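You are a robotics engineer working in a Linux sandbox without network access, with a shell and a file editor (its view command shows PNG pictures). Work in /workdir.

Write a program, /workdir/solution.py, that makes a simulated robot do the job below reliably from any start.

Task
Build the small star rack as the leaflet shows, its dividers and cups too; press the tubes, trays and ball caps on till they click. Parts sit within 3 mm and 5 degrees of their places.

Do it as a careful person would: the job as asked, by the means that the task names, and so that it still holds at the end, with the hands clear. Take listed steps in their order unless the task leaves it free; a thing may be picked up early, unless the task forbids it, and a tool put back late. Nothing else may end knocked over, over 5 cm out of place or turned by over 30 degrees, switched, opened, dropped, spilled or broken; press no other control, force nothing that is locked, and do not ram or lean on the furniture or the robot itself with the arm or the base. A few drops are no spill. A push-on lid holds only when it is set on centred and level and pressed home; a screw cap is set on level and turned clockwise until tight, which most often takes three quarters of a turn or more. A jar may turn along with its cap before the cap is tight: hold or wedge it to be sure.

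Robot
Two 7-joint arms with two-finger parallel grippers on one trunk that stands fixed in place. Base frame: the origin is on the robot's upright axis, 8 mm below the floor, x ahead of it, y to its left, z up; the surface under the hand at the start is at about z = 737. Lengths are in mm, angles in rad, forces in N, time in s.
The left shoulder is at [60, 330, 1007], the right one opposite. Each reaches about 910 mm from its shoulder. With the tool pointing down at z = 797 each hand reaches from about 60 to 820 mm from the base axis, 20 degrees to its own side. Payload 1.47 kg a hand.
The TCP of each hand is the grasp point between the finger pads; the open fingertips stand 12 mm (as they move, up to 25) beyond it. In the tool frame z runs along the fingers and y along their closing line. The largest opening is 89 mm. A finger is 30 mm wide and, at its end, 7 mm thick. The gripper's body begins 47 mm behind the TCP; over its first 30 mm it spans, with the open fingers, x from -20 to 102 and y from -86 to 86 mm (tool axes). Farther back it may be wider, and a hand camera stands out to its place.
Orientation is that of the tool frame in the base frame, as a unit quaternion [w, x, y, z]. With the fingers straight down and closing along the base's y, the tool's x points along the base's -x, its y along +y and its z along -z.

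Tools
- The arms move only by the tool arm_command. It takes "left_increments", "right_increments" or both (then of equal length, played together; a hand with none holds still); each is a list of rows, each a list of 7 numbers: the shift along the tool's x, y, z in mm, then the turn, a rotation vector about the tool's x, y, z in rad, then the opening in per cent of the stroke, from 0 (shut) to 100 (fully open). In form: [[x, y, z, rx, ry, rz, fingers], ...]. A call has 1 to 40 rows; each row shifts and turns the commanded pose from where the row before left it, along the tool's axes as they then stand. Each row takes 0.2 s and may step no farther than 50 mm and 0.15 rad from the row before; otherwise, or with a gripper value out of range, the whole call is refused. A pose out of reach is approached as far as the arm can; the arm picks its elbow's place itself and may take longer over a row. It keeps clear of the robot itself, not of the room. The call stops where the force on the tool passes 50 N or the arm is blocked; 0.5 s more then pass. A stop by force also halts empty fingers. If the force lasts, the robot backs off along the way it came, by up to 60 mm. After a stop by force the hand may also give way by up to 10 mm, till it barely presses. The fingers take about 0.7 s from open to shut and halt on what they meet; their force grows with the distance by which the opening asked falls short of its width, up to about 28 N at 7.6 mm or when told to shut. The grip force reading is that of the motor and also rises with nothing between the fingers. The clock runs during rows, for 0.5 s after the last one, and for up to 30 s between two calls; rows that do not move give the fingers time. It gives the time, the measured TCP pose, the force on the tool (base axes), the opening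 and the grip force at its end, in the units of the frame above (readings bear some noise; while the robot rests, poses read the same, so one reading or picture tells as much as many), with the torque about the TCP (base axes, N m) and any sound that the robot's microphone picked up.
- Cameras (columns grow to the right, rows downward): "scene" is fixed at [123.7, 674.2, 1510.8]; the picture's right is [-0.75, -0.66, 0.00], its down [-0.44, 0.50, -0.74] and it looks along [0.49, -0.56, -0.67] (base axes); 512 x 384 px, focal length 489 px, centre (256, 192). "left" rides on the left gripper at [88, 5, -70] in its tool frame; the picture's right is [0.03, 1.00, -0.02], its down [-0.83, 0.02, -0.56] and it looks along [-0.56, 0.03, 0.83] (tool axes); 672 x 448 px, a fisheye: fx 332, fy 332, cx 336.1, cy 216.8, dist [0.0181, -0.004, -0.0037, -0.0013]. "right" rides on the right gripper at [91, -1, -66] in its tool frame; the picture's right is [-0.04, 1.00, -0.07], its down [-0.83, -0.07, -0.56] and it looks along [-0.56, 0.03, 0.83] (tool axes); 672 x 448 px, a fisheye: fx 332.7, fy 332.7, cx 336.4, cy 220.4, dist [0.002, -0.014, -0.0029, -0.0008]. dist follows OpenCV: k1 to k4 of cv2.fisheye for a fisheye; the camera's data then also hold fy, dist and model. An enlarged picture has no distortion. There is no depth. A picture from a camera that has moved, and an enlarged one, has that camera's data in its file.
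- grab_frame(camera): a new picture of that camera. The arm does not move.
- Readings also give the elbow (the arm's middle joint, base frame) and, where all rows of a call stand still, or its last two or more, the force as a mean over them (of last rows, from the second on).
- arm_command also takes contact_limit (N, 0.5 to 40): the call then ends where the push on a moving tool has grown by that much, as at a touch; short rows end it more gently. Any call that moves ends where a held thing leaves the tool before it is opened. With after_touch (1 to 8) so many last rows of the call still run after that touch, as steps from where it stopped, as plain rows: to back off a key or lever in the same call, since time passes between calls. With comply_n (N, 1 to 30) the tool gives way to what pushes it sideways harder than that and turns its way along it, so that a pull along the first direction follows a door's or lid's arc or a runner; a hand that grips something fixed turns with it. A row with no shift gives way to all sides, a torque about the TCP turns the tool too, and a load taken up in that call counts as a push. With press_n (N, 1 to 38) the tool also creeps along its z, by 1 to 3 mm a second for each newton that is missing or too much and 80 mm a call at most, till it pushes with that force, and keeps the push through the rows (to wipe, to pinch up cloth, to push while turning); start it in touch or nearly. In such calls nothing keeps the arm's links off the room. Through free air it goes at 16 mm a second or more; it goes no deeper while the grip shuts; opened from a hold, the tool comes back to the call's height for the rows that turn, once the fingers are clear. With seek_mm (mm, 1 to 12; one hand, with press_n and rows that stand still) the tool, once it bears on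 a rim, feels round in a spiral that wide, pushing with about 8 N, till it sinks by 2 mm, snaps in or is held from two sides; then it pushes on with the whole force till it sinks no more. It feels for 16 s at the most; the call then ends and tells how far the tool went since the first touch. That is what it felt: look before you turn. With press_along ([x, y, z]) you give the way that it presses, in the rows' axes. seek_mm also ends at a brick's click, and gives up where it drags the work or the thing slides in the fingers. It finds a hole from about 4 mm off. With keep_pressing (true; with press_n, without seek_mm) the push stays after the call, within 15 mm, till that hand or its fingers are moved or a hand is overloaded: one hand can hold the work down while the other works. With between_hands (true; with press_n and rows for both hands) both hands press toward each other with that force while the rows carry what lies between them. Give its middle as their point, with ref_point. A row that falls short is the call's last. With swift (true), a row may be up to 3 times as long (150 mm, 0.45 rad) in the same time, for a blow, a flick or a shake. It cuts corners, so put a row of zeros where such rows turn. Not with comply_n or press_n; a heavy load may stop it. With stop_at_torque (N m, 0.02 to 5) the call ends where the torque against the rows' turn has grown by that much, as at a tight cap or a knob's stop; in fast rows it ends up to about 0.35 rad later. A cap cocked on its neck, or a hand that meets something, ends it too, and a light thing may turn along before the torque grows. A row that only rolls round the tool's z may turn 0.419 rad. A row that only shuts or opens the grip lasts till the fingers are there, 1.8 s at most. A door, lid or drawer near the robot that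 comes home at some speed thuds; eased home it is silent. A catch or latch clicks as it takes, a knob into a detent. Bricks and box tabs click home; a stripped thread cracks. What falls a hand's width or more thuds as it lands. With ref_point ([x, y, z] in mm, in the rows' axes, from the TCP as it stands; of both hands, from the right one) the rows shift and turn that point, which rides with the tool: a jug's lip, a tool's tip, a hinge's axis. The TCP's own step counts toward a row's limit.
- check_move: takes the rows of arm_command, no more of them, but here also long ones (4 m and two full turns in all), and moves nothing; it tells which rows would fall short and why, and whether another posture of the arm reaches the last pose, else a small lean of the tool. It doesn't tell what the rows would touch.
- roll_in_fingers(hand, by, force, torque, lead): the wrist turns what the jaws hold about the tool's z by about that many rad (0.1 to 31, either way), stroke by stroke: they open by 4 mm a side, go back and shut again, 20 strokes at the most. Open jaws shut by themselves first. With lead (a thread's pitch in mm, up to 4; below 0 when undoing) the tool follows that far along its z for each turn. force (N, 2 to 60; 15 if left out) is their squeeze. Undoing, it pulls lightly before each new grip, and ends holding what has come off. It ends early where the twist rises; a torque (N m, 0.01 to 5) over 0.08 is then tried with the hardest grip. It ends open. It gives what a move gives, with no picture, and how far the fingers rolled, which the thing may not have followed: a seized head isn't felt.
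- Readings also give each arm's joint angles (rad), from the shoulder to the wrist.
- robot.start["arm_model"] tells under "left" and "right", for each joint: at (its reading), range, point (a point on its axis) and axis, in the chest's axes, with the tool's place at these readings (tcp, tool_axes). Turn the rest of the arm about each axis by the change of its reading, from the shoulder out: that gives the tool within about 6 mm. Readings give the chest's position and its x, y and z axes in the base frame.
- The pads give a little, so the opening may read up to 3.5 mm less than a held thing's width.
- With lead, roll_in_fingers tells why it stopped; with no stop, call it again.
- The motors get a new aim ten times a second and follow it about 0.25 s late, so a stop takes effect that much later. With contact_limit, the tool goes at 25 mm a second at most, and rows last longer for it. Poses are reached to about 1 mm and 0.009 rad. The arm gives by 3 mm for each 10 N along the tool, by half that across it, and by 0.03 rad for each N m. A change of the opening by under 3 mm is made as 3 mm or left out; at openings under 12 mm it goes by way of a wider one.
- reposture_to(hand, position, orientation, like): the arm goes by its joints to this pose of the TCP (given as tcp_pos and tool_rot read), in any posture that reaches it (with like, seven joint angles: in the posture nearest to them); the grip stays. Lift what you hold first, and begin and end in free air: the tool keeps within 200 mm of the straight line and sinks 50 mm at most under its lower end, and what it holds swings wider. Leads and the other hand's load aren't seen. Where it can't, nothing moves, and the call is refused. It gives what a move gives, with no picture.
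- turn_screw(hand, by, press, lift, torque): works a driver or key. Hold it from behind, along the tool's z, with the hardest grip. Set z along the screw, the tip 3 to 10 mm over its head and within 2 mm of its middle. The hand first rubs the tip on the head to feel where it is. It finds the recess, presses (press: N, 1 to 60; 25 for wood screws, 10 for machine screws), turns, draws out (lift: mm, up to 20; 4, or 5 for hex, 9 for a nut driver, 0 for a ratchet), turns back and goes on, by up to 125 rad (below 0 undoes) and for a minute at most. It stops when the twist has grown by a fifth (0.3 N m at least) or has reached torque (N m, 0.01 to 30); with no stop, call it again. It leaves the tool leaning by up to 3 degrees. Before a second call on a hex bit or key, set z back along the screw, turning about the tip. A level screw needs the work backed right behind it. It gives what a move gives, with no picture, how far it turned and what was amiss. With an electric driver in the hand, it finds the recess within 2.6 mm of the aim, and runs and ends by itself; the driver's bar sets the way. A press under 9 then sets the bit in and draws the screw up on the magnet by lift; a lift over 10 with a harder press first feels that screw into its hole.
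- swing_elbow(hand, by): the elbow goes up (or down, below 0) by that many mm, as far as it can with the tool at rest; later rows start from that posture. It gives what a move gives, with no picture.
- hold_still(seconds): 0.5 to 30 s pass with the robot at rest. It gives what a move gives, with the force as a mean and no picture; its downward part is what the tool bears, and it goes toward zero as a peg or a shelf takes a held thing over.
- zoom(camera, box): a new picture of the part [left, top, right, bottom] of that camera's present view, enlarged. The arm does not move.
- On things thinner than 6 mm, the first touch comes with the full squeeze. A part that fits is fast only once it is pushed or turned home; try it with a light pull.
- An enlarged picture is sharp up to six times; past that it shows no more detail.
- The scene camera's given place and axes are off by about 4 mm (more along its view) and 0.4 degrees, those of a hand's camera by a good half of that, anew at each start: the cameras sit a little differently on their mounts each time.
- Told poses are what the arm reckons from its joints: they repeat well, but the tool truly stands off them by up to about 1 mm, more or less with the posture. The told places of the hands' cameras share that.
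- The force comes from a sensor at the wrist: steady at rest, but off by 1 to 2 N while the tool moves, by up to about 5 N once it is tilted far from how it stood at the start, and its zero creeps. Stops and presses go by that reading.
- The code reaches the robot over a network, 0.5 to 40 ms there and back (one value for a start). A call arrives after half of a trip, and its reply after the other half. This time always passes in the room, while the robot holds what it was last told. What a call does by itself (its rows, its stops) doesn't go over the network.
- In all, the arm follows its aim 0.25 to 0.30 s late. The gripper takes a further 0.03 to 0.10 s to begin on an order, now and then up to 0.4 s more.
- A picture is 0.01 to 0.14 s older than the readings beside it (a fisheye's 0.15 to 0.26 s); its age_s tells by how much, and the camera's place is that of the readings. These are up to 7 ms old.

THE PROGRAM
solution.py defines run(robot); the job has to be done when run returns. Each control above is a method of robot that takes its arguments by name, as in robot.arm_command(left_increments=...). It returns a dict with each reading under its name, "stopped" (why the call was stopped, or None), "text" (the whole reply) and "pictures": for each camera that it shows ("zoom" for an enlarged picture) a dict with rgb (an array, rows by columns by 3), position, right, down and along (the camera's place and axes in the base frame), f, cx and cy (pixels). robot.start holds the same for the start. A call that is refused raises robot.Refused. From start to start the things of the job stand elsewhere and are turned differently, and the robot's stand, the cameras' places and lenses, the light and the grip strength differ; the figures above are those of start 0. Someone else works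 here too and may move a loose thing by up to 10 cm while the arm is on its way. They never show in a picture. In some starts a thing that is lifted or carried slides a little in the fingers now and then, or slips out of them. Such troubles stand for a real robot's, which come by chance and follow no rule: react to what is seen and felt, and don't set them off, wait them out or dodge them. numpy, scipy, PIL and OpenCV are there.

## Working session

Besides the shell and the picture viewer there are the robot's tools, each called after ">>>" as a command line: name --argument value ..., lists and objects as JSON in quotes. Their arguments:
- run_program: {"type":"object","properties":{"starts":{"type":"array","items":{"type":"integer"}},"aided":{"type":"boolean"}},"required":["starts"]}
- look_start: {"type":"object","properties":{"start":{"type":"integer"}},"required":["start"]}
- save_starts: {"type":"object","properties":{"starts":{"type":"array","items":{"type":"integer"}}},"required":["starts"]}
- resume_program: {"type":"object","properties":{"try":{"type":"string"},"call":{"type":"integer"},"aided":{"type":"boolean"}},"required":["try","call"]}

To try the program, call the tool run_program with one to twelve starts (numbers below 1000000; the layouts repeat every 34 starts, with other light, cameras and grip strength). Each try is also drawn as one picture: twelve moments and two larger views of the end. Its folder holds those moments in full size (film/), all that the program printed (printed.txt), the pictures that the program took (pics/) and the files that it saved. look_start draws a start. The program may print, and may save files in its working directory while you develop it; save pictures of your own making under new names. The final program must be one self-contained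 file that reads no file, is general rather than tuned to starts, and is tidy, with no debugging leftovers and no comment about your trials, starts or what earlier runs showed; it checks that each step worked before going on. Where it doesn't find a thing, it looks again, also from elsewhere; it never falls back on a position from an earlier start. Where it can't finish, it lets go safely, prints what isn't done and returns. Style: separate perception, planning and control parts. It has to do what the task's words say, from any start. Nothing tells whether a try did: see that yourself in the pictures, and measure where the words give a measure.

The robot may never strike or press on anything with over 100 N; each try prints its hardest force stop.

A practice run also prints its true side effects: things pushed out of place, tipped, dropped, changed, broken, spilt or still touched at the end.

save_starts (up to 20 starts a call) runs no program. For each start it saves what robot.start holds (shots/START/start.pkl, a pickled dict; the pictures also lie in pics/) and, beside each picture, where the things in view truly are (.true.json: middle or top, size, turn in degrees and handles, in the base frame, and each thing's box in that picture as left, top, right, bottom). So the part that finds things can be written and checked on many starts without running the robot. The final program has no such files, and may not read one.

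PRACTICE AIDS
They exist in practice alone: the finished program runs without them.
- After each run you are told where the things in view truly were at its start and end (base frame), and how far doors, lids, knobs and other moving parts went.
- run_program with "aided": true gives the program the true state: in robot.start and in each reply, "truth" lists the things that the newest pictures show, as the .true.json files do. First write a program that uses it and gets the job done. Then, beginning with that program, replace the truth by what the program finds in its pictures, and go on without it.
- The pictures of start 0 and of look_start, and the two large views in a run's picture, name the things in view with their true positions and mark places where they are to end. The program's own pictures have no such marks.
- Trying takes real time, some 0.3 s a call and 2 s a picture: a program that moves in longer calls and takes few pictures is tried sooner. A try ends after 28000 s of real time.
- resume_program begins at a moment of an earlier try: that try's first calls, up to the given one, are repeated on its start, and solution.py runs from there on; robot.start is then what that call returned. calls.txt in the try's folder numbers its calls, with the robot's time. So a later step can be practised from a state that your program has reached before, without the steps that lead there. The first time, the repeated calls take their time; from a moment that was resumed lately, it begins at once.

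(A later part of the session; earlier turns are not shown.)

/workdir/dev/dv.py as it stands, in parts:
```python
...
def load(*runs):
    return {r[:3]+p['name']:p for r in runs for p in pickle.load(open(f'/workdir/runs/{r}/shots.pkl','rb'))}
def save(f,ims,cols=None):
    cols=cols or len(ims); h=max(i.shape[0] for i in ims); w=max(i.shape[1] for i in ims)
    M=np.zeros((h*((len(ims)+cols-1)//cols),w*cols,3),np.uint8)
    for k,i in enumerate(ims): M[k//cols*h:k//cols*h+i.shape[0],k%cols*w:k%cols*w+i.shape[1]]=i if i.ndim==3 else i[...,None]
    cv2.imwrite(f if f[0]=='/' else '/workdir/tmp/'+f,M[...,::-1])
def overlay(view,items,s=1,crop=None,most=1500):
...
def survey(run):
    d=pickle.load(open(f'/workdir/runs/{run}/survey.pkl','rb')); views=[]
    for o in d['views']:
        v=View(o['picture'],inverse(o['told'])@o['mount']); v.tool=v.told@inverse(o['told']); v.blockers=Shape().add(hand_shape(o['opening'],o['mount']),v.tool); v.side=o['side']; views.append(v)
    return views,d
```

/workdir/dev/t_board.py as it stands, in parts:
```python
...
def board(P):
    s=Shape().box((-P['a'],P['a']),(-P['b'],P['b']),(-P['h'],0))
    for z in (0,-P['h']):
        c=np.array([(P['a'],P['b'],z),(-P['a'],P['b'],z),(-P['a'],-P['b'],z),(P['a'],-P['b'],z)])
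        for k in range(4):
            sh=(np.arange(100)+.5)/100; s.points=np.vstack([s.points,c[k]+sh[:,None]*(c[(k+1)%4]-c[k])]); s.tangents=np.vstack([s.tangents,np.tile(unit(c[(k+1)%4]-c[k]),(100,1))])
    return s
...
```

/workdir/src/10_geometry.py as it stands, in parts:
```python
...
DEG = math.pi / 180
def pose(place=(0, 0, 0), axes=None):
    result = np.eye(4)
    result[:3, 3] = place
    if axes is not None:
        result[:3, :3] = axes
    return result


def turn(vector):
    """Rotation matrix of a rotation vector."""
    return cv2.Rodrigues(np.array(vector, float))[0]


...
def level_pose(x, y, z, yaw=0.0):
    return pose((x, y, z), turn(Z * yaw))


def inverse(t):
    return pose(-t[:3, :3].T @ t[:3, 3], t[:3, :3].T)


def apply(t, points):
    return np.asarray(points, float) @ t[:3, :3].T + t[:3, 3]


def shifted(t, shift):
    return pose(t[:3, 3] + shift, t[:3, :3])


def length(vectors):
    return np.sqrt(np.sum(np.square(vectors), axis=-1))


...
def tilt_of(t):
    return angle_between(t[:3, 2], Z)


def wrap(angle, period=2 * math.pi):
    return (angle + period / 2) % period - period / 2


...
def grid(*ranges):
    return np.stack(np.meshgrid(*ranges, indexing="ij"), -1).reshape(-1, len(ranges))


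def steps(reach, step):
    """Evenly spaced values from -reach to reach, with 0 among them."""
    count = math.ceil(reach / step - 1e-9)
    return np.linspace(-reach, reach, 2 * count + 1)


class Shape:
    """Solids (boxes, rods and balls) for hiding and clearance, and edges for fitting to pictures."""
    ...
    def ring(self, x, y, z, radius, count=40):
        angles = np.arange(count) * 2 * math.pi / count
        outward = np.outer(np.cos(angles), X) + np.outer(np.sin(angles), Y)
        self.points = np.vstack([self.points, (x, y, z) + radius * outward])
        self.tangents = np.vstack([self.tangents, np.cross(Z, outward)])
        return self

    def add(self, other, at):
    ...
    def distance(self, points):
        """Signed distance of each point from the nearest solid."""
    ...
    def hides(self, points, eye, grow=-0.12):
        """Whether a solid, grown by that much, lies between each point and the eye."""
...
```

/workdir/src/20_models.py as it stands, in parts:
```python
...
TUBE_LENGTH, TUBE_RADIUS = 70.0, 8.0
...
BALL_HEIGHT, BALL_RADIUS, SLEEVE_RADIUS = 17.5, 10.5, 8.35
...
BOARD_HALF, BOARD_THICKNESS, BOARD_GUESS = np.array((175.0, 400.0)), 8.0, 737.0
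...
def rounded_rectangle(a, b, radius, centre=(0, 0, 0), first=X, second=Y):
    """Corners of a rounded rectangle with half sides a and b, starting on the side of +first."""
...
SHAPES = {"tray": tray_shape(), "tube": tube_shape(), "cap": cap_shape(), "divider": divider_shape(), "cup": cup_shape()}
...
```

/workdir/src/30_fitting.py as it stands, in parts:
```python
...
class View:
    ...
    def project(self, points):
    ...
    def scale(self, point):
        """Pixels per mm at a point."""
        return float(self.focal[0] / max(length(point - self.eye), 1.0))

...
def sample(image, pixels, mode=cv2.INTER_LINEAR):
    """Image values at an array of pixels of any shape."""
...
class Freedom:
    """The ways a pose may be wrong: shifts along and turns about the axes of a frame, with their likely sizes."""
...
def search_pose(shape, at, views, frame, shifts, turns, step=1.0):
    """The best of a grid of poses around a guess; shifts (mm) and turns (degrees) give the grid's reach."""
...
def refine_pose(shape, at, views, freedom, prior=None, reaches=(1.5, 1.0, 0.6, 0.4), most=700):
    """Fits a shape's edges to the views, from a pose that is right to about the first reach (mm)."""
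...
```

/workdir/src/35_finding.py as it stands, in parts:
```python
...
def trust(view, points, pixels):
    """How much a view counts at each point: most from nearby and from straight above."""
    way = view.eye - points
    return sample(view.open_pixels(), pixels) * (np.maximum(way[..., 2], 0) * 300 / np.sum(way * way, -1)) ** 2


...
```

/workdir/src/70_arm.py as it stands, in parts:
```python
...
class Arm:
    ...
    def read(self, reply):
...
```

View /workdir/tmp/a.png

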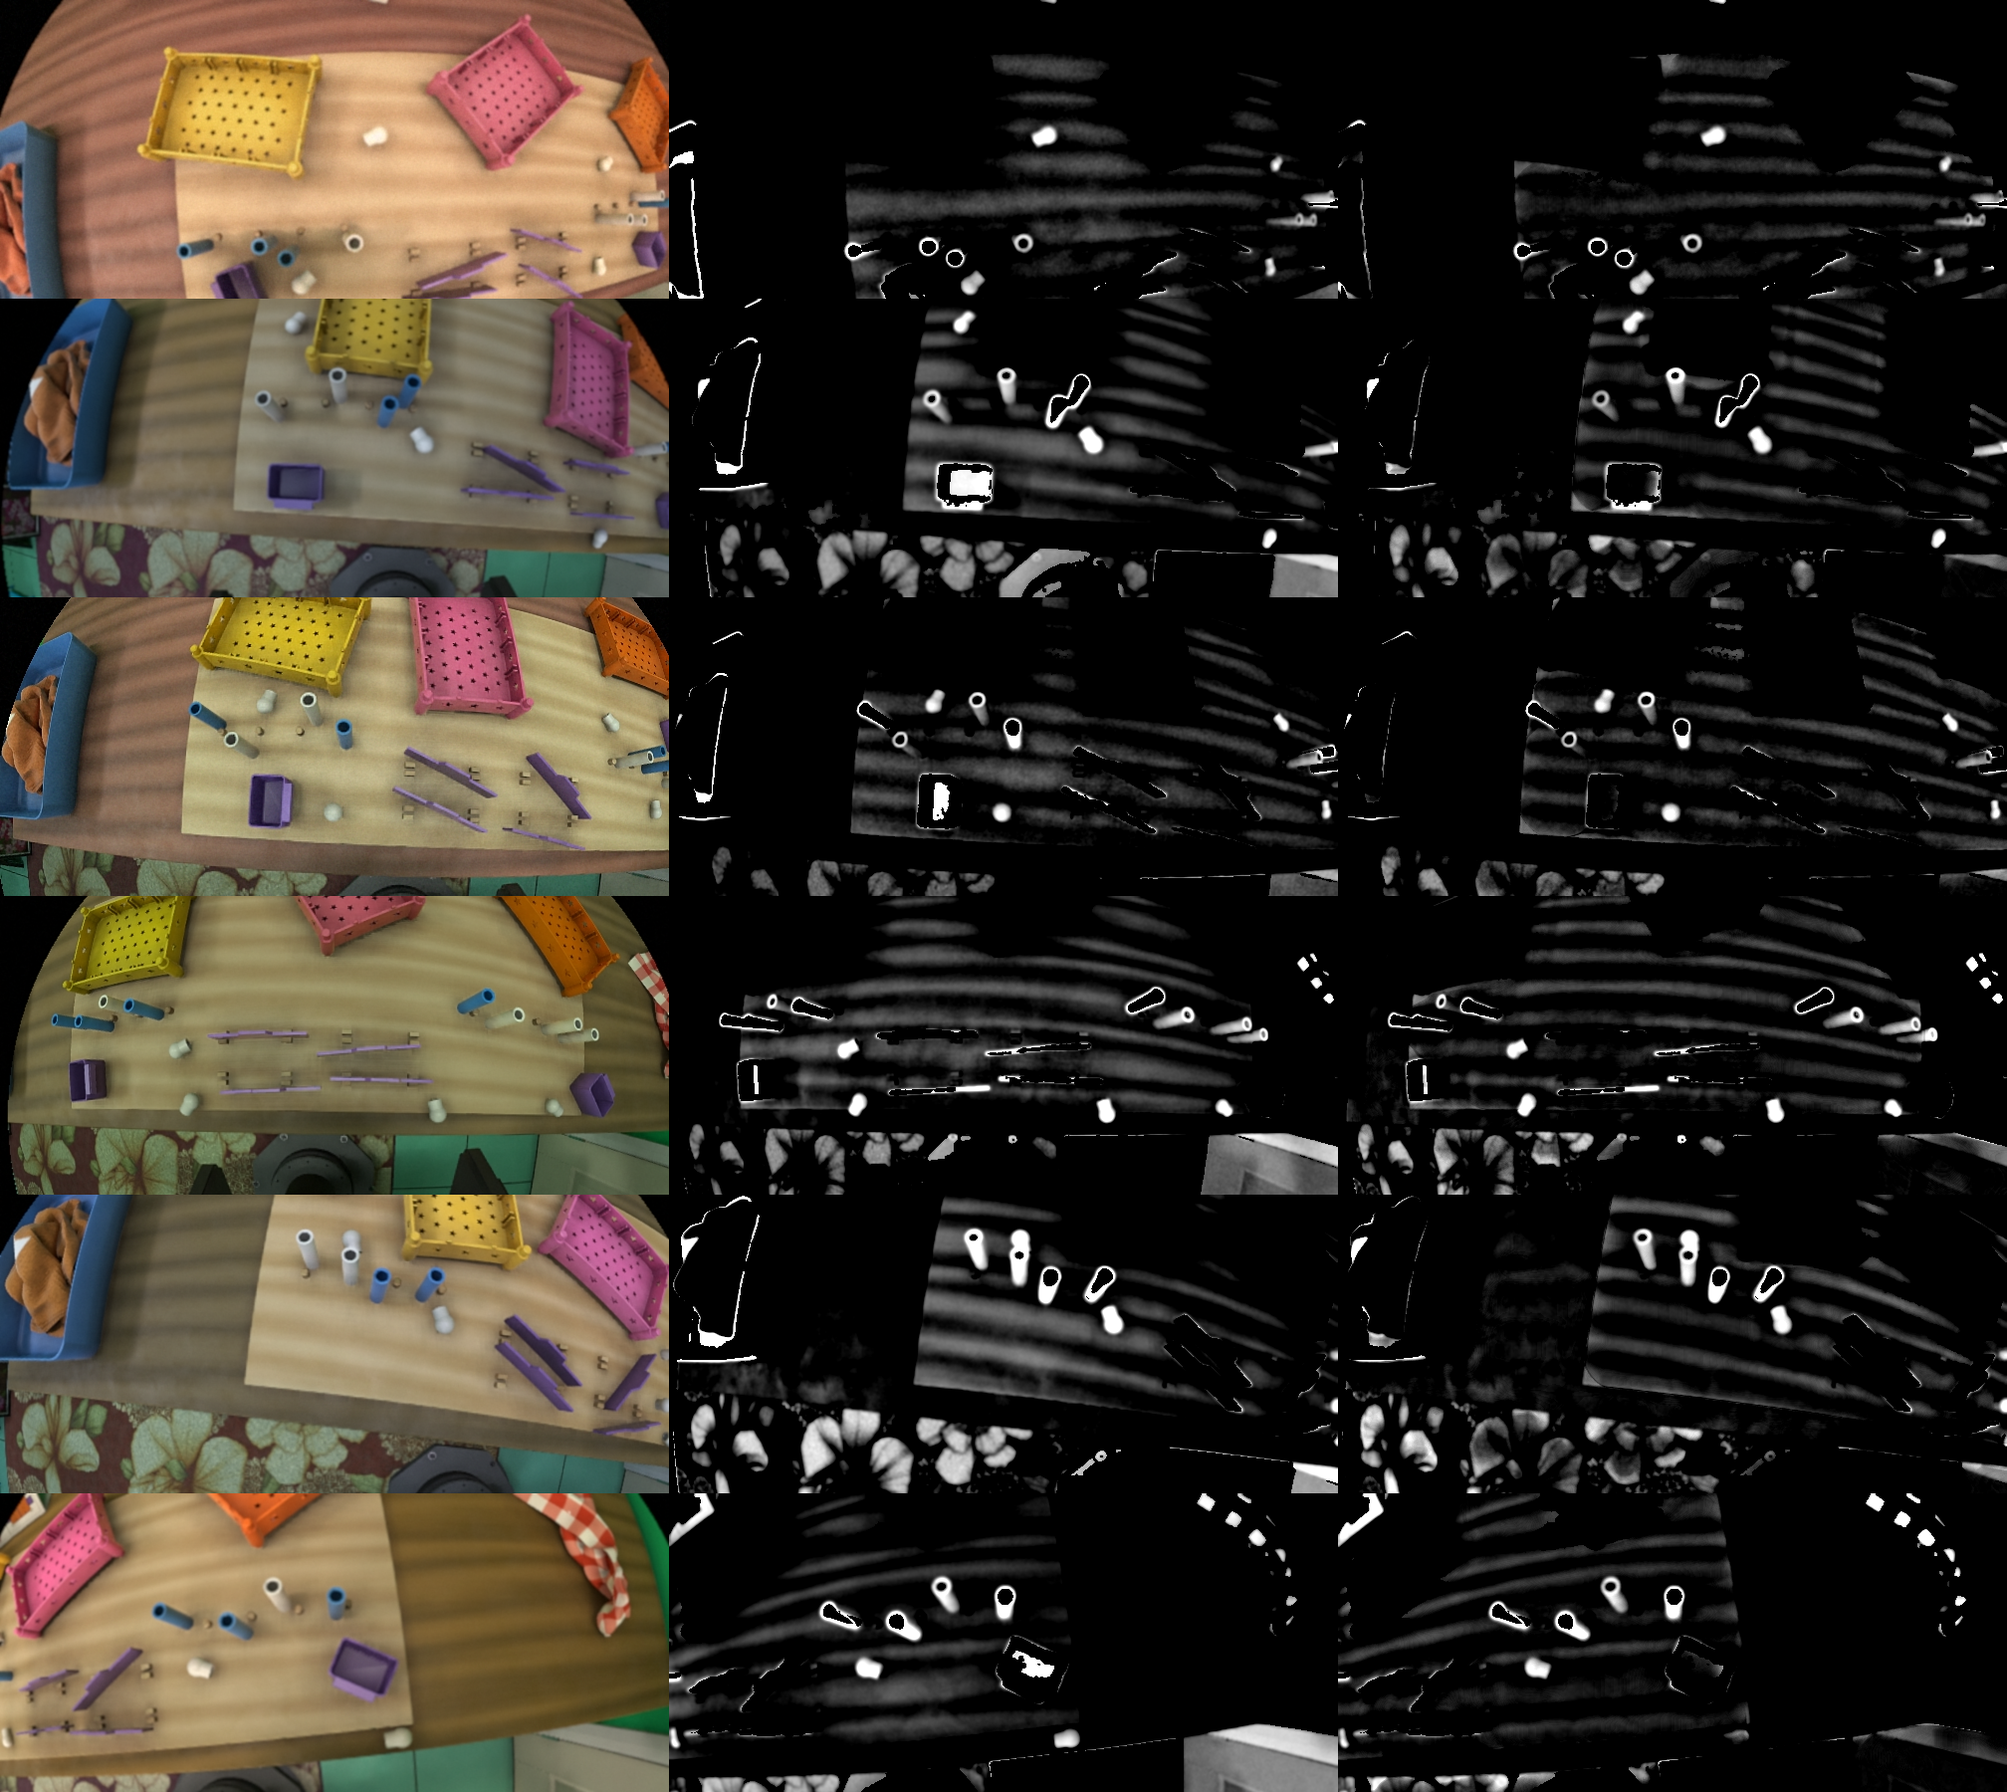

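```bash
cd /workdir; cat >> src/35_finding.py <<'E'
HUES = {"purple": (-22, 22), "pink": (24, 72), "orange": (85, 163), "yellow": (165, 205), "blue": (-85, -30)}
CUES = ["purple", "pink", "orange", "yellow", "blue", "white"]
CELL, LAYER = 2.0, 4.0
TIPPED = turn(Y * 90 * DEG)

# The ways that each kind may rest on a floor, its middle over the origin, and after what turn each looks the same.
RESTS = {
    "tray": [(pose(), 180)],
    "tube": [(pose(), 0), (pose((-35, 0, TUBE_RADIUS), TIPPED), 180)],
    "cap": [(pose(), 0), (pose((-14, 0, 8.3), turn(Y * 83 * DEG)), 360)],
    "divider": [(pose(), 180), (pose((-18, 0, 1.55), TIPPED), 360)],
    "cup": [(pose(), 180), (pose((-23, 0, 19), TIPPED), 360), (pose((0, 23, 28), turn(X * 90 * DEG)), 360)],
}
# Points of each kind that show its colour from most sides.
PROBES = {
    "tray": np.vstack([grid([-88, 88], [-60, -30, 0, 30, 60], [42]), grid([-50, 0, 50], [-60, 60], [42]), grid([-60, 60], [-35, 35], [14])]),
    "tube": np.vstack([Shape().ring(0, 0, 69.5, 6.8, 8).points, grid([0], [0], [5, 20, 35, 50, 62])]),
    "cap": np.vstack([Shape().ring(0, 0, BALL_HEIGHT, 7, 6).points, Shape().ring(0, 0, 3, 5.5, 4).points, grid([0], [0], [10, 24])]),
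    "divider": np.vstack([grid([0], [-53, -35, 0, 35, 53], [4, 26]), grid([0], [-10, 10], [39])]),
    "cup": np.vstack([grid([-16, 16], [-24, 0, 24], [4, 42]), grid([0], [-26, 26], [42])]),
}


class Part:
    """A part of the kit; seat is its pose on the base tray once it is built in."""

    def __init__(self, colour, kind, at):
        self.colour, self.kind, self.at, self.seat = colour, kind, at, None
        self.shape = SHAPES[kind]

    def __str__(self):
        return f"{self.colour} {self.kind}"

    @property
    def middle(self):
        return apply(self.at, PROBES[self.kind].mean(0))


def colour_cues(view, board):
    """For each pixel, how much it looks like each colour of the kit; colours are taken against the board's."""
    logs = np.log(cv2.GaussianBlur(view.rgb.astype(np.float32), (0, 0), 0.9) + 6)
    points = apply(board, grid(steps(170, 6), steps(395, 6), [0]))
    pixels = view.project(points)
    weights = trust(view, points, pixels)
    if not weights.any():
        return None
    wood = sample(logs, pixels[weights > 0.15 * weights.max()])
    reference = np.median(wood, 0)
    for _ in range(3):
        off = (wood - reference).std(1)
        reference = np.median(wood[off <= 1.2 * np.median(off)], 0)
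    red, green, blue = np.moveaxis(logs - reference, -1, 0)
    hue, chroma = np.arctan2(red - green, blue - green) / DEG, np.hypot(red - green, blue - green)
    cues = {name: np.clip(((high - low) / 2 - np.abs(wrap(hue - (low + high) / 2, 360))) / 6 + 0.7, 0, 1)
            * np.clip((chroma - 0.12) / (0.55 if name in ("yellow", "orange") else 0.25), 0, 1) for name, (low, high) in HUES.items()}
    pale = 1.12 * blue - 0.68 * red - 0.08 * green
    cues["white"] = np.clip((pale - 0.06) / 0.28, 0, 1) * (red - green < 0.02) * (1 - cues["purple"]) * (1 - cues["blue"])
    return np.stack([cues[name] for name in CUES], -1).astype(np.float32)


class Overhead:
    """Colour cues of several views, brought together in level layers over a window of the table."""

    def __init__(self, views, board, middle, half):
        self.board, self.layers = board, {}
        self.cues = [(view, cues) for view in views for cues in [colour_cues(view, board)] if cues is not None]
        self.xs, self.ys = (np.arange(m - h, m + h, CELL) for m, h in zip(middle, half))
        self.cells = grid(self.xs, self.ys).reshape(len(self.xs), len(self.ys), 2)

    def layer(self, height):
        """The mean cues at about a height: colours by rows by columns."""
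        level = round((height - self.board[2, 3]) / LAYER)
        if level not in self.layers:
            size = self.cells.shape[1::-1]
            xs, ys = (cv2.resize(self.cells[..., k], (size[0] // 5, size[1] // 5)) for k in (0, 1))
            points = np.dstack([xs, ys, np.full_like(xs, self.board[2, 3] + level * LAYER)])
            total, weights = 0.0, 0.02
            for view, cues in self.cues:
                pixels = view.project(points).astype(np.float32)
                weight = cv2.resize(trust(view, points, pixels).astype(np.float32), size)[..., None]
                pixels = cv2.resize(pixels, size)
                seen = np.dstack([cv2.remap(np.ascontiguousarray(half), pixels, None, cv2.INTER_LINEAR) for half in np.dsplit(cues, 2)])
                total, weights = total + weight * seen, weights + weight
            self.layers[level] = np.ascontiguousarray(np.moveaxis(total / weights, -1, 0))
        return self.layers[level]

    def mean_cue(self, colour, points):
        """For each cell, the mean cue at these points, taken from that cell."""
        total = np.zeros(self.cells.shape[:2], np.float32)
        rows, columns = total.shape
        for x, y, z in points:
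            i, j = round(x / CELL), round(y / CELL)
            total[max(-i, 0):rows - max(i, 0), max(-j, 0):columns - max(j, 0)] += \
                self.layer(z)[CUES.index(colour), max(i, 0):rows + min(i, 0), max(j, 0):columns + min(j, 0)]
        return total / len(points)

    def propose(self, colour, kind, floors, count):
        """The likeliest poses of a kind on some floors, each a height with the cells where it is the floor."""
        found = []
        for (rest, period), (height, where) in itertools.product(RESTS[kind], floors):
            inside = apply(shifted(rest, Z * height), PROBES[kind])
            half = np.abs(inside[:, :2]).max(0) + (20 if kind == "tray" else 10)
            around = np.array(rounded_rectangle(*half, half.min() * 0.6, Z * inside[:, 2].mean()))[::2 if period == 0 else 1]
            yaws = np.arange(0, max(period, 1), min(30, 280 / half.max())) * DEG
            best, which = np.full(self.cells.shape[:2], -1.0, np.float32), np.zeros(self.cells.shape[:2], int)
            for k, yaw in enumerate(yaws):
                score = self.mean_cue(colour, inside @ turn(Z * yaw).T) - 0.7 * self.mean_cue(colour, around @ turn(Z * yaw).T)
                which[score > best] = k
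                best = np.maximum(best, score)
            peaks = (best == ndimage.maximum_filter(best, 2 * round(min(half.min(), 25) / CELL / 1.3) + 1)) & (best > 0.12) & where
            found += [(best[i, j], level_pose(*self.cells[i, j], height, yaws[which[i, j]]) @ rest) for i, j in np.argwhere(peaks)]
        return sorted(found, key=lambda pair: -pair[0])[:count]

    def share(self, colour, points):
        """The mean cue of a colour at some points."""
        cells = (points[:, :2] - self.cells[0, 0]) / CELL
        return np.mean([sample(self.layer(z)[CUES.index(colour)], cell[::-1]) for cell, z in zip(cells, points[:, 2])])


def best_views(views, point, count=4):
    weights = [float(trust(view, point, view.project(point))) for view in views]
    return [views[k] for k in np.argsort(weights)[::-1][:count] if weights[k] > 0.12 * max(weights)]


def spun(at, centre, yaw):
    """A pose turned about the upright through a point."""
    return level_pose(*centre, yaw) @ shifted(at, -centre)


def fit_resting(kind, at, views, reach, turned=True):
    """Fits a part that rests on a floor near a guess; with turned, also the ways round that look much the same."""
    shape, middle = SHAPES[kind], apply(at, PROBES[kind].mean(0))
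    upright = tilt_of(at) < 0.3
    round_ = upright and kind in ("tube", "cap")
    ways = {"tray": 2, "cup": 2, "cap": 1 if upright else 6}.get(kind, 1) if turned else 1
    slack = 0 if round_ else {"tray": 4, "divider": 6, "cup": 12, "tube": 10, "cap": 30}[kind]
    step = max(0.6, 1.1 / max(view.scale(middle) for view in views))
    fits = []
    for way in range(ways):
        guess = search_pose(shape, spun(at, middle, 2 * math.pi * way / ways), views, pose(middle), (reach, reach, 0), (0, 0, slack),
                            step * (1.6 if kind == "tray" else 1))
        if kind == "tray":
            guess = search_pose(shape, guess, views, pose(middle), (2, 2, 6), (4, 4, 0), 1.6 * step)
        free = Freedom(pose(middle), (3, 3, 3 if kind == "tray" else 0.5), (2, 2, 2) if kind == "tray" else (0.2, 0.2, slack))
        fits.append(refine_pose(shape, guess, views, free, reaches=(2 * step, 1.2 * step, 0.7 * step), most=400))
    return max(fits, key=lambda fit: fit.support)


def clashes(part, others):
    """Whether a part would fill room that another one takes."""
    return any(length(part.middle - other.middle) < 200
               and (other.shape.distance(apply(inverse(other.at) @ part.at, PROBES[part.kind])) < 0.5).mean() > 0.15 for other in others)


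E
cat > dev/t_find.py <<'E'
exec(open('/workdir/dev/dv.py').read())
data,boards=pickle.load(open('/workdir/tmp/col.pkl','rb'))
for run in sys.argv[1:]:
    views,d=survey(run); board=boards[run]; t0=time.time(); oh=Overhead(views,board,board[:2,3],(310,560))
    loc=apply(inverse(board),np.dstack([oh.cells,np.zeros(oh.cells.shape[:2])])); on=(np.abs(loc[...,:2])-BOARD_HALF).max(-1)
    floors=[(board[2,3]+1,on<4),(board[2,3]-7,on>0)]
    for colour,kind,n in (('pink','tray',1),('yellow','tray',1),('orange','tray',1),('purple','cup',2),('purple','divider',4),('blue','tube',4),('white','tube',4),('white','cap',4)):
        t0=time.time(); props=oh.propose(colour,kind,floors,2*n+3); t1=time.time(); out=[]
        for sc,at in props:
            vs=best_views(views,apply(at,PROBES[kind].mean(0)))
            if not vs: continue
            f=fit_resting(kind,at,vs,6); mid=apply(f.at,(0,0,dict(tray=30,cup=23,divider=21.5,tube=35,cap=0)[kind]))
            tr=[length(mid-t['centre']) for t in d['truth'] if t['name'].startswith(colour) and t['name'].endswith(kind)]
            out.append('%.2f/%.2f%s%s'%(sc,f.support,'L' if tilt_of(f.at)>.3 else '','*%.0f'%min(tr) if tr and min(tr)<8 else ('@%d,%d'%tuple(mid[:2]) if kind=='cap' else '')))
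        print(run[9:],colour,kind,'%.1f %.1f'%(t1-t0,time.time()-t1),' '.join(out))
E
python dev/t_find.py 010_start1 010_start7 010_start17
```

```text
1 pink tray 0.7 3.1 0.78/0.62*2 0.33/0.25 0.26/0.21 0.23/0.22 0.21/0.20
1 yellow tray 0.3 2.3 0.59/0.67*3 0.41/0.42 0.24/0.24 0.24/0.23 0.19/0.21
1 orange tray 0.4 2.0 0.67/0.77*1 0.33/0.36 0.14/0.25
1 purple cup 1.0 1.2 0.76/0.58*4 0.75/0.42L*5 0.71/0.66*5 0.61/0.55L*4 0.56/0.52L*7 0.50/0.50L*6 0.42/0.38L
1 purple divider 0.6 0.8 0.67/0.64*1 0.64/0.55*1 0.64/0.62*1 0.64/0.27 0.60/0.32 0.59/0.28 0.58/0.36L 0.58/0.67*1 0.57/0.28 0.57/0.32L 0.57/0.32L
1 blue tube 0.4 0.5 0.87/0.64 0.86/0.60*2 0.83/0.53*2 0.80/0.58*2 0.65/0.34 0.64/0.35L 0.64/0.34L 0.63/0.45L 0.63/0.44L 0.62/0.28 0.58/0.26L
1 white tube 0.1 0.5 0.68/0.54L 0.63/0.31L 0.62/0.21L 0.59/0.30L 0.59/0.32L 0.59/0.32L 0.58/0.31L 0.57/0.16 0.57/0.17L 0.56/0.49L 0.56/0.46L
1 white cap 0.2 1.7 0.66/0.47L@202,-163 0.60/0.34L@303,-319 0.60/0.38@638,-424 0.59/0.35@205,-147 0.58/0.26@293,-318 0.56/0.31L@283,-159 0.56/0.45L@199,-293 0.55/0.34L@314,-414 0.55/0.40L@199,-182 0.53/0.34L@189,-399 0.53/0.53L@645,-418
7 pink tray 0.7 2.9 0.85/0.76*2 0.20/0.23 0.20/0.22 0.19/0.21 0.18/0.26
7 yellow tray 0.3 1.9 0.66/0.70*2 0.39/0.36 0.30/0.32 0.18/0.18 0.18/0.23
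7 orange tray 0.3 2.5 0.72/0.84*3 0.50/0.38 0.48/0.42 0.19/0.23 0.16/0.23
7 purple cup 1.0 1.1 0.76/0.60*6 0.72/0.54L 0.69/0.64*4 0.66/0.64L*5 0.62/0.58L*8 0.54/0.43L*3 0.51/0.47L
7 purple divider 0.6 0.8 0.84/0.71*2 0.83/0.77*3 0.78/0.70*2 0.71/0.77*3 0.66/0.63 0.65/0.48 0.62/0.30 0.62/0.31 0.62/0.37L 0.60/0.28 0.59/0.27
7 blue tube 0.3 0.6 0.91/0.72*1 0.83/0.67 0.82/0.80*2 0.81/0.65*2 0.77/0.56L 0.71/0.35L 0.63/0.29L 0.62/0.46L 0.61/0.35L 0.59/0.33L 0.57/0.26L
7 white tube 0.1 0.4 0.79/0.26L 0.74/0.23L 0.74/0.32L 0.73/0.40L 0.73/0.32L 0.72/0.31L 0.67/0.28L 0.66/0.33L 0.66/0.39L 0.65/0.28L 0.62/0.24L
7 white cap 0.2 1.1 0.73/0.33L@219,-183 0.70/0.67L@473,38 0.68/0.75L@635,164 0.67/0.31L@206,-350 0.66/0.23@218,-191 0.66/0.20@217,-344 0.66/0.36@620,174 0.65/0.34L@288,-345 0.65/0.33L@231,-235 0.64/0.38@457,32 0.64/0.33@287,-353
17 pink tray 0.7 2.5 0.70/0.59*2 0.31/0.23 0.27/0.21 0.24/0.32 0.20/0.33
17 yellow tray 0.3 2.9 0.69/0.87*2 0.28/0.26 0.27/0.32 0.23/0.76 0.23/0.20
17 orange tray 0.3 2.3 0.61/0.77*2 0.25/0.31 0.24/0.21 0.21/0.18 0.20/0.26
17 purple cup 0.9 1.2 0.71/0.72*4 0.68/0.44 0.65/0.44*8 0.65/0.52L 0.64/0.44L 0.64/0.44L 0.54/0.42L
17 purple divider 0.6 0.8 0.80/0.76*3 0.80/0.63*4 0.69/0.31 0.67/0.64*2 0.67/0.60*3 0.66/0.30L 0.59/0.28 0.59/0.26 0.58/0.27 0.56/0.25 0.56/0.22
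17 blue tube 0.3 0.5 0.88/0.59*1 0.87/0.88*1 0.85/0.65 0.81/0.77*1 0.66/0.34L 0.63/0.31 0.62/0.29L 0.61/0.37L 0.61/0.35L 0.61/0.25L 0.59/0.27L
17 white tube 0.1 0.3 0.65/0.42L 0.60/0.32L 0.54/0.25L 0.53/0.27L 0.53/0.31L 0.52/0.33 0.48/0.23L 0.43/0.25 0.40/0.43L 0.38/0.17 0.38/0.70*2
17 white cap 0.2 1.2 0.66/0.38L@252,-335 0.61/0.23@240,-334 0.54/0.36L@230,-172 0.50/0.30@230,-181 0.46/0.65L@369,84 0.45/0.60L@454,71 0.45/0.39@379,78 0.44/0.40@447,86 0.40/0.13@266,-337 0.40/0.34L@262,-175 0.38/0.71L@366,-226
```

```bash
cd /workdir; python - <<'E'
p='/workdir/src/35_finding.py'; s=open(p).read()
s=s.replace('''        found = []
        for (rest, period), (height, where) in itertools.product(RESTS[kind], floors):
            inside''','''        found = []
        for (rest, period), (height, where) in itertools.product(RESTS[kind], floors):
            inside''')
s=s.replace('''            found += [(best[i, j], level_pose(*self.cells[i, j], height, yaws[which[i, j]]) @ rest) for i, j in np.argwhere(peaks)]
        return sorted(found, key=lambda pair: -pair[0])[:count]
''','''            found += [(best[i, j], level_pose(*self.cells[i, j], height, yaws[which[i, j]]) @ rest)
                      for i, j in sorted(np.argwhere(peaks), key=lambda cell: -best[tuple(cell)])[:count]]
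        return sorted(found, key=lambda pair: -pair[0])
''')
s=s.replace('''    def share(self, colour, points):
        """The mean cue of a colour at some points."""
        cells = (points[:, :2] - self.cells[0, 0]) / CELL
        return np.mean([sample(self.layer(z)[CUES.index(colour)], cell[::-1]) for cell, z in zip(cells, points[:, 2])])
''','''    def floors(self):
        """The board and the table round it, which ends a little in front of the board."""
        local = (self.cells - self.board[:2, 3]) @ self.board[:2, :2]
        outside = (np.abs(local) - BOARD_HALF).max(-1)
        return [(self.board[2, 3], outside < 4), (self.board[2, 3] - BOARD_THICKNESS, (outside > 0) & (local[..., 0] > -BOARD_HALF[0] - 55))]
''')
s+='''def colour_share(overhead, part, colour):
    """How much of a colour the views show on a part."""
    points = apply(part.at, PROBES[part.kind])
    total, weights = 0.0, 1e-6
    for view, cues in overhead.cues:
        pixels = view.project(points)
        weight = trust(view, points, pixels) * ~view.blockers.hides(points, view.eye)
        total, weights = total + weight @ sample(cues[..., CUES.index(colour)], pixels), weights + weight.sum()
    return total / weights


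def find_parts(overhead, colour, kind, count, known, floors):
    """Up to so many parts of one colour and kind that are not known yet; they become blockers of the views."""
    views, rated = [view for view, _ in overhead.cues], []
    for score, at in overhead.propose(colour, kind, floors, 2 * count + 2):
        part = Part(colour, kind, at)
        near = best_views(views, part.middle)
        if not near or clashes(part, known) or sum(merit > 1.05 for merit, _ in rated) >= 2 * count - (kind == "tray"):
            continue
        fit = fit_resting(kind, at, near, 6)
        part.at, share = fit.at, colour_share(overhead, Part(colour, kind, fit.at), colour)
        usual = tilt_of(fit.at) < 0.3 or kind == "cap"
        part.rating = (score, fit.support, share)
        if fit.support > 0.45 and fit.count > 40 and share > 0.25:
            rated.append((fit.support + 0.4 * share + 0.15 * usual, part))
    found = []
    for _, part in sorted(rated, key=lambda pair: -pair[0]):
        if len(found) < count and not clashes(part, known + found):
            found.append(part)
    for view, part in itertools.product(views, found):
        view.blockers.add(part.shape, part.at)
    return found


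'''
open(p,'w').write(s)
E
cat > dev/t_find.py <<'E'
exec(open('/workdir/dev/dv.py').read())
data,boards=pickle.load(open('/workdir/tmp/col.pkl','rb')); res={}
for run in sys.argv[2:]:
    views,d=survey(run); board=shifted(boards[run],Z*1.5); t0=time.time(); oh=Overhead(views,board,board[:2,3],(310,560)); known=[]; line=''
    for colour,kind,n in (('pink','tray',1),('yellow','tray',1),('orange','tray',1),('purple','cup',2),('blue','tube',4),('white','tube',4),('purple','divider',4),('white','cap',4)):
        got=find_parts(oh,colour,kind,n,known,oh.floors()); known+=got; line+=' |'+kind[:3]+('' if len(got)==n else ' MISSING')
        for p in got:
            mid=apply(p.at,(-3.8*(kind=='cup'),0,dict(tray=30,cup=23,divider=21.5,tube=35,cap=0)[kind])); tr=[length(mid-t['centre']) for t in d['truth'] if t['name'].startswith(colour) and t['name'].endswith(kind)]
            line+=' %d/%d%s%s'%(p.rating[1]*100,p.rating[2]*100,'L' if tilt_of(p.at)>.3 else '','?' if tr and min(tr)>3.5 else '')
    print(run[9:],'%.0fs'%(time.time()-t0),line,flush=True); res[run]=[(p.colour,p.kind,p.at) for p in known]
pickle.dump(res,open('/workdir/tmp/found%s.pkl'%sys.argv[1],'wb'))
E
export OMP_NUM_THREADS=1; (python dev/t_find.py a 009_start0 010_start{1,2,4,6,7,8} > tmp/a.txt & python dev/t_find.py b 010_start{10,13,16,17,18,19} > tmp/b.txt; wait); cat tmp/a.txt tmp/b.txt
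```

```text
0 36s  |tra 77/95 |tra 79/67 |tra 81/72 |cup 78/97 71/95 |tub 81/99? 74/98 70/99 69/98 |tub 76/57 71/62 76/35 64/49 |div 84/95 81/91 83/81 81/84 |cap 80/73L 78/57L 79/38L 79/36
1 43s  |tra 56/97 |tra 54/69 |tra 74/90 |cup 65/89 56/78 |tub 63/96? 60/98 60/91 54/98 |tub 76/35 68/34 65/41 57/35 |div 62/75 66/57 62/54 54/72 |cap 76/42L 68/42L 69/39L 62/50L
2 39s  |tra 65/98 |tra 85/88 |tra 57/85 |cup 69/96 62/97 |tub 80/98 73/98? 72/99 85/37? |tub 68/47? 65/43 59/33 46/48L? |div 78/93 76/82 68/95 73/85 |cap 69/42L 66/42L 65/42L 60/26L
4 40s  |tra 64/99 |tra 80/82 |tra 77/82 |cup 76/93 59/95 |tub 68/97? 66/92 64/93 65/90 |tub 75/41 76/26 61/43 62/36 |div 66/62 58/75 60/61 54/71? |cap 67/56L 70/46L 66/53L 70/37L
6 39s  |tra 74/98 |tra 81/60 |tra 79/73 |cup 68/93 65/75 |tub 75/99 74/99 74/98? 70/99 |tub MISSING 70/40 71/35 71/48L? |div 89/95 86/95 85/93 83/97 |cap 72/48L 66/32 60/46L 51/45L
7 39s  |tra 75/99 |tra 70/86 |tra 84/88 |cup 62/99 61/93 |tub 80/99 71/99 65/97? 65/98 |tub 79/51 70/58 63/49 60/53 |div 77/92 76/79 70/87 69/83 |cap 77/78L 77/72L 64/75L 57/57L
8 42s  |tra 76/96 |tra 86/92 |tra 71/95 |cup 72/91 56/92 |tub 79/97 78/98? 72/99 82/25? |tub 81/38 73/42 63/32 49/42? |div 87/81 79/80 72/82 55/74 |cap 72/53L 71/47L 68/39 62/53L
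10 42s  |tra 64/99 |tra 77/75 |tra 67/83 |cup 63/96 55/91 |tub 71/49 65/53 62/47 52/33? |tub 69/40 53/38 49/33 46/45L? |div 82/80 74/86 71/77 65/73 |cap MISSING 71/66L
13 46s  |tra 63/99 |tra 77/93 |tra 66/83 |cup 63/92 49/93 |tub 64/97 59/99 56/97? 51/97 |tub 69/50 68/46 57/68 65/44 |div 84/82 80/84 75/91 70/88 |cap 83/44L 77/41L 63/70L 59/63L
16 44s  |tra 77/99 |tra 65/86 |tra 60/81 |cup 69/93 63/90 |tub 72/94 65/99 66/95 69/85? |tub 68/36 61/35 62/53L? 56/46L? |div 80/98 71/83 77/67 69/70 |cap 76/60L 83/34L 68/46L 70/41L
17 41s  |tra 63/88 |tra 87/92 |tra 76/69 |cup 70/93 45/96L? |tub 87/98 76/97 64/95? 57/99 |tub 74/44 67/47 58/41 56/40 |div 75/88 61/83 64/74 60/66 |cap 70/37L 64/47L 67/37L 60/47L
18 39s  |tra 73/99 |tra 76/93 |tra 78/86 |cup 66/94 63/99 |tub 74/94 70/99? 69/99 65/92 |tub MISSING 54/56L? |div 85/98 83/98 76/99 76/99 |cap 67/53L 60/58L 71/28L 61/34L
19 42s  |tra 64/98 |tra 82/92 |tra 66/93 |cup 69/99 57/95? |tub 74/97 73/98 58/97 56/98? |tub 77/55 76/49 62/50 59/43 |div 77/83 67/96 66/95 67/85 |cap 76/57L 80/45L 77/50L 69/43
```

```bash
cd /workdir; cat > dev/t_cue.py <<'E'
exec(open('/workdir/dev/dv.py').read())
data,boards=pickle.load(open('/workdir/tmp/col.pkl','rb')); ims=[]; res={**pickle.load(open('/workdir/tmp/founda.pkl','rb')),**pickle.load(open('/workdir/tmp/foundb.pkl','rb'))}
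for run,k in (('010_start10',0),('010_start18',0),('010_start18',4),('010_start6',4),('010_start2',0),('010_start16',4)):
    views,d=survey(run); v=views[k]; c=colour_cues(v,boards[run]); cols=np.array([(160,60,255),(255,120,200),(255,120,0),(255,255,0),(40,120,255),(255,255,255)])
    ims+=[v.rgb[:300],np.clip(c@cols,0,255).astype(np.uint8)[:300],overlay(v,[(SHAPES[k],at) for _,k,at in res[run] if k!='tray'],most=100)[:300]]
save('a.png',ims,3)
E
python dev/t_cue.py
```

```text
(no output)
```

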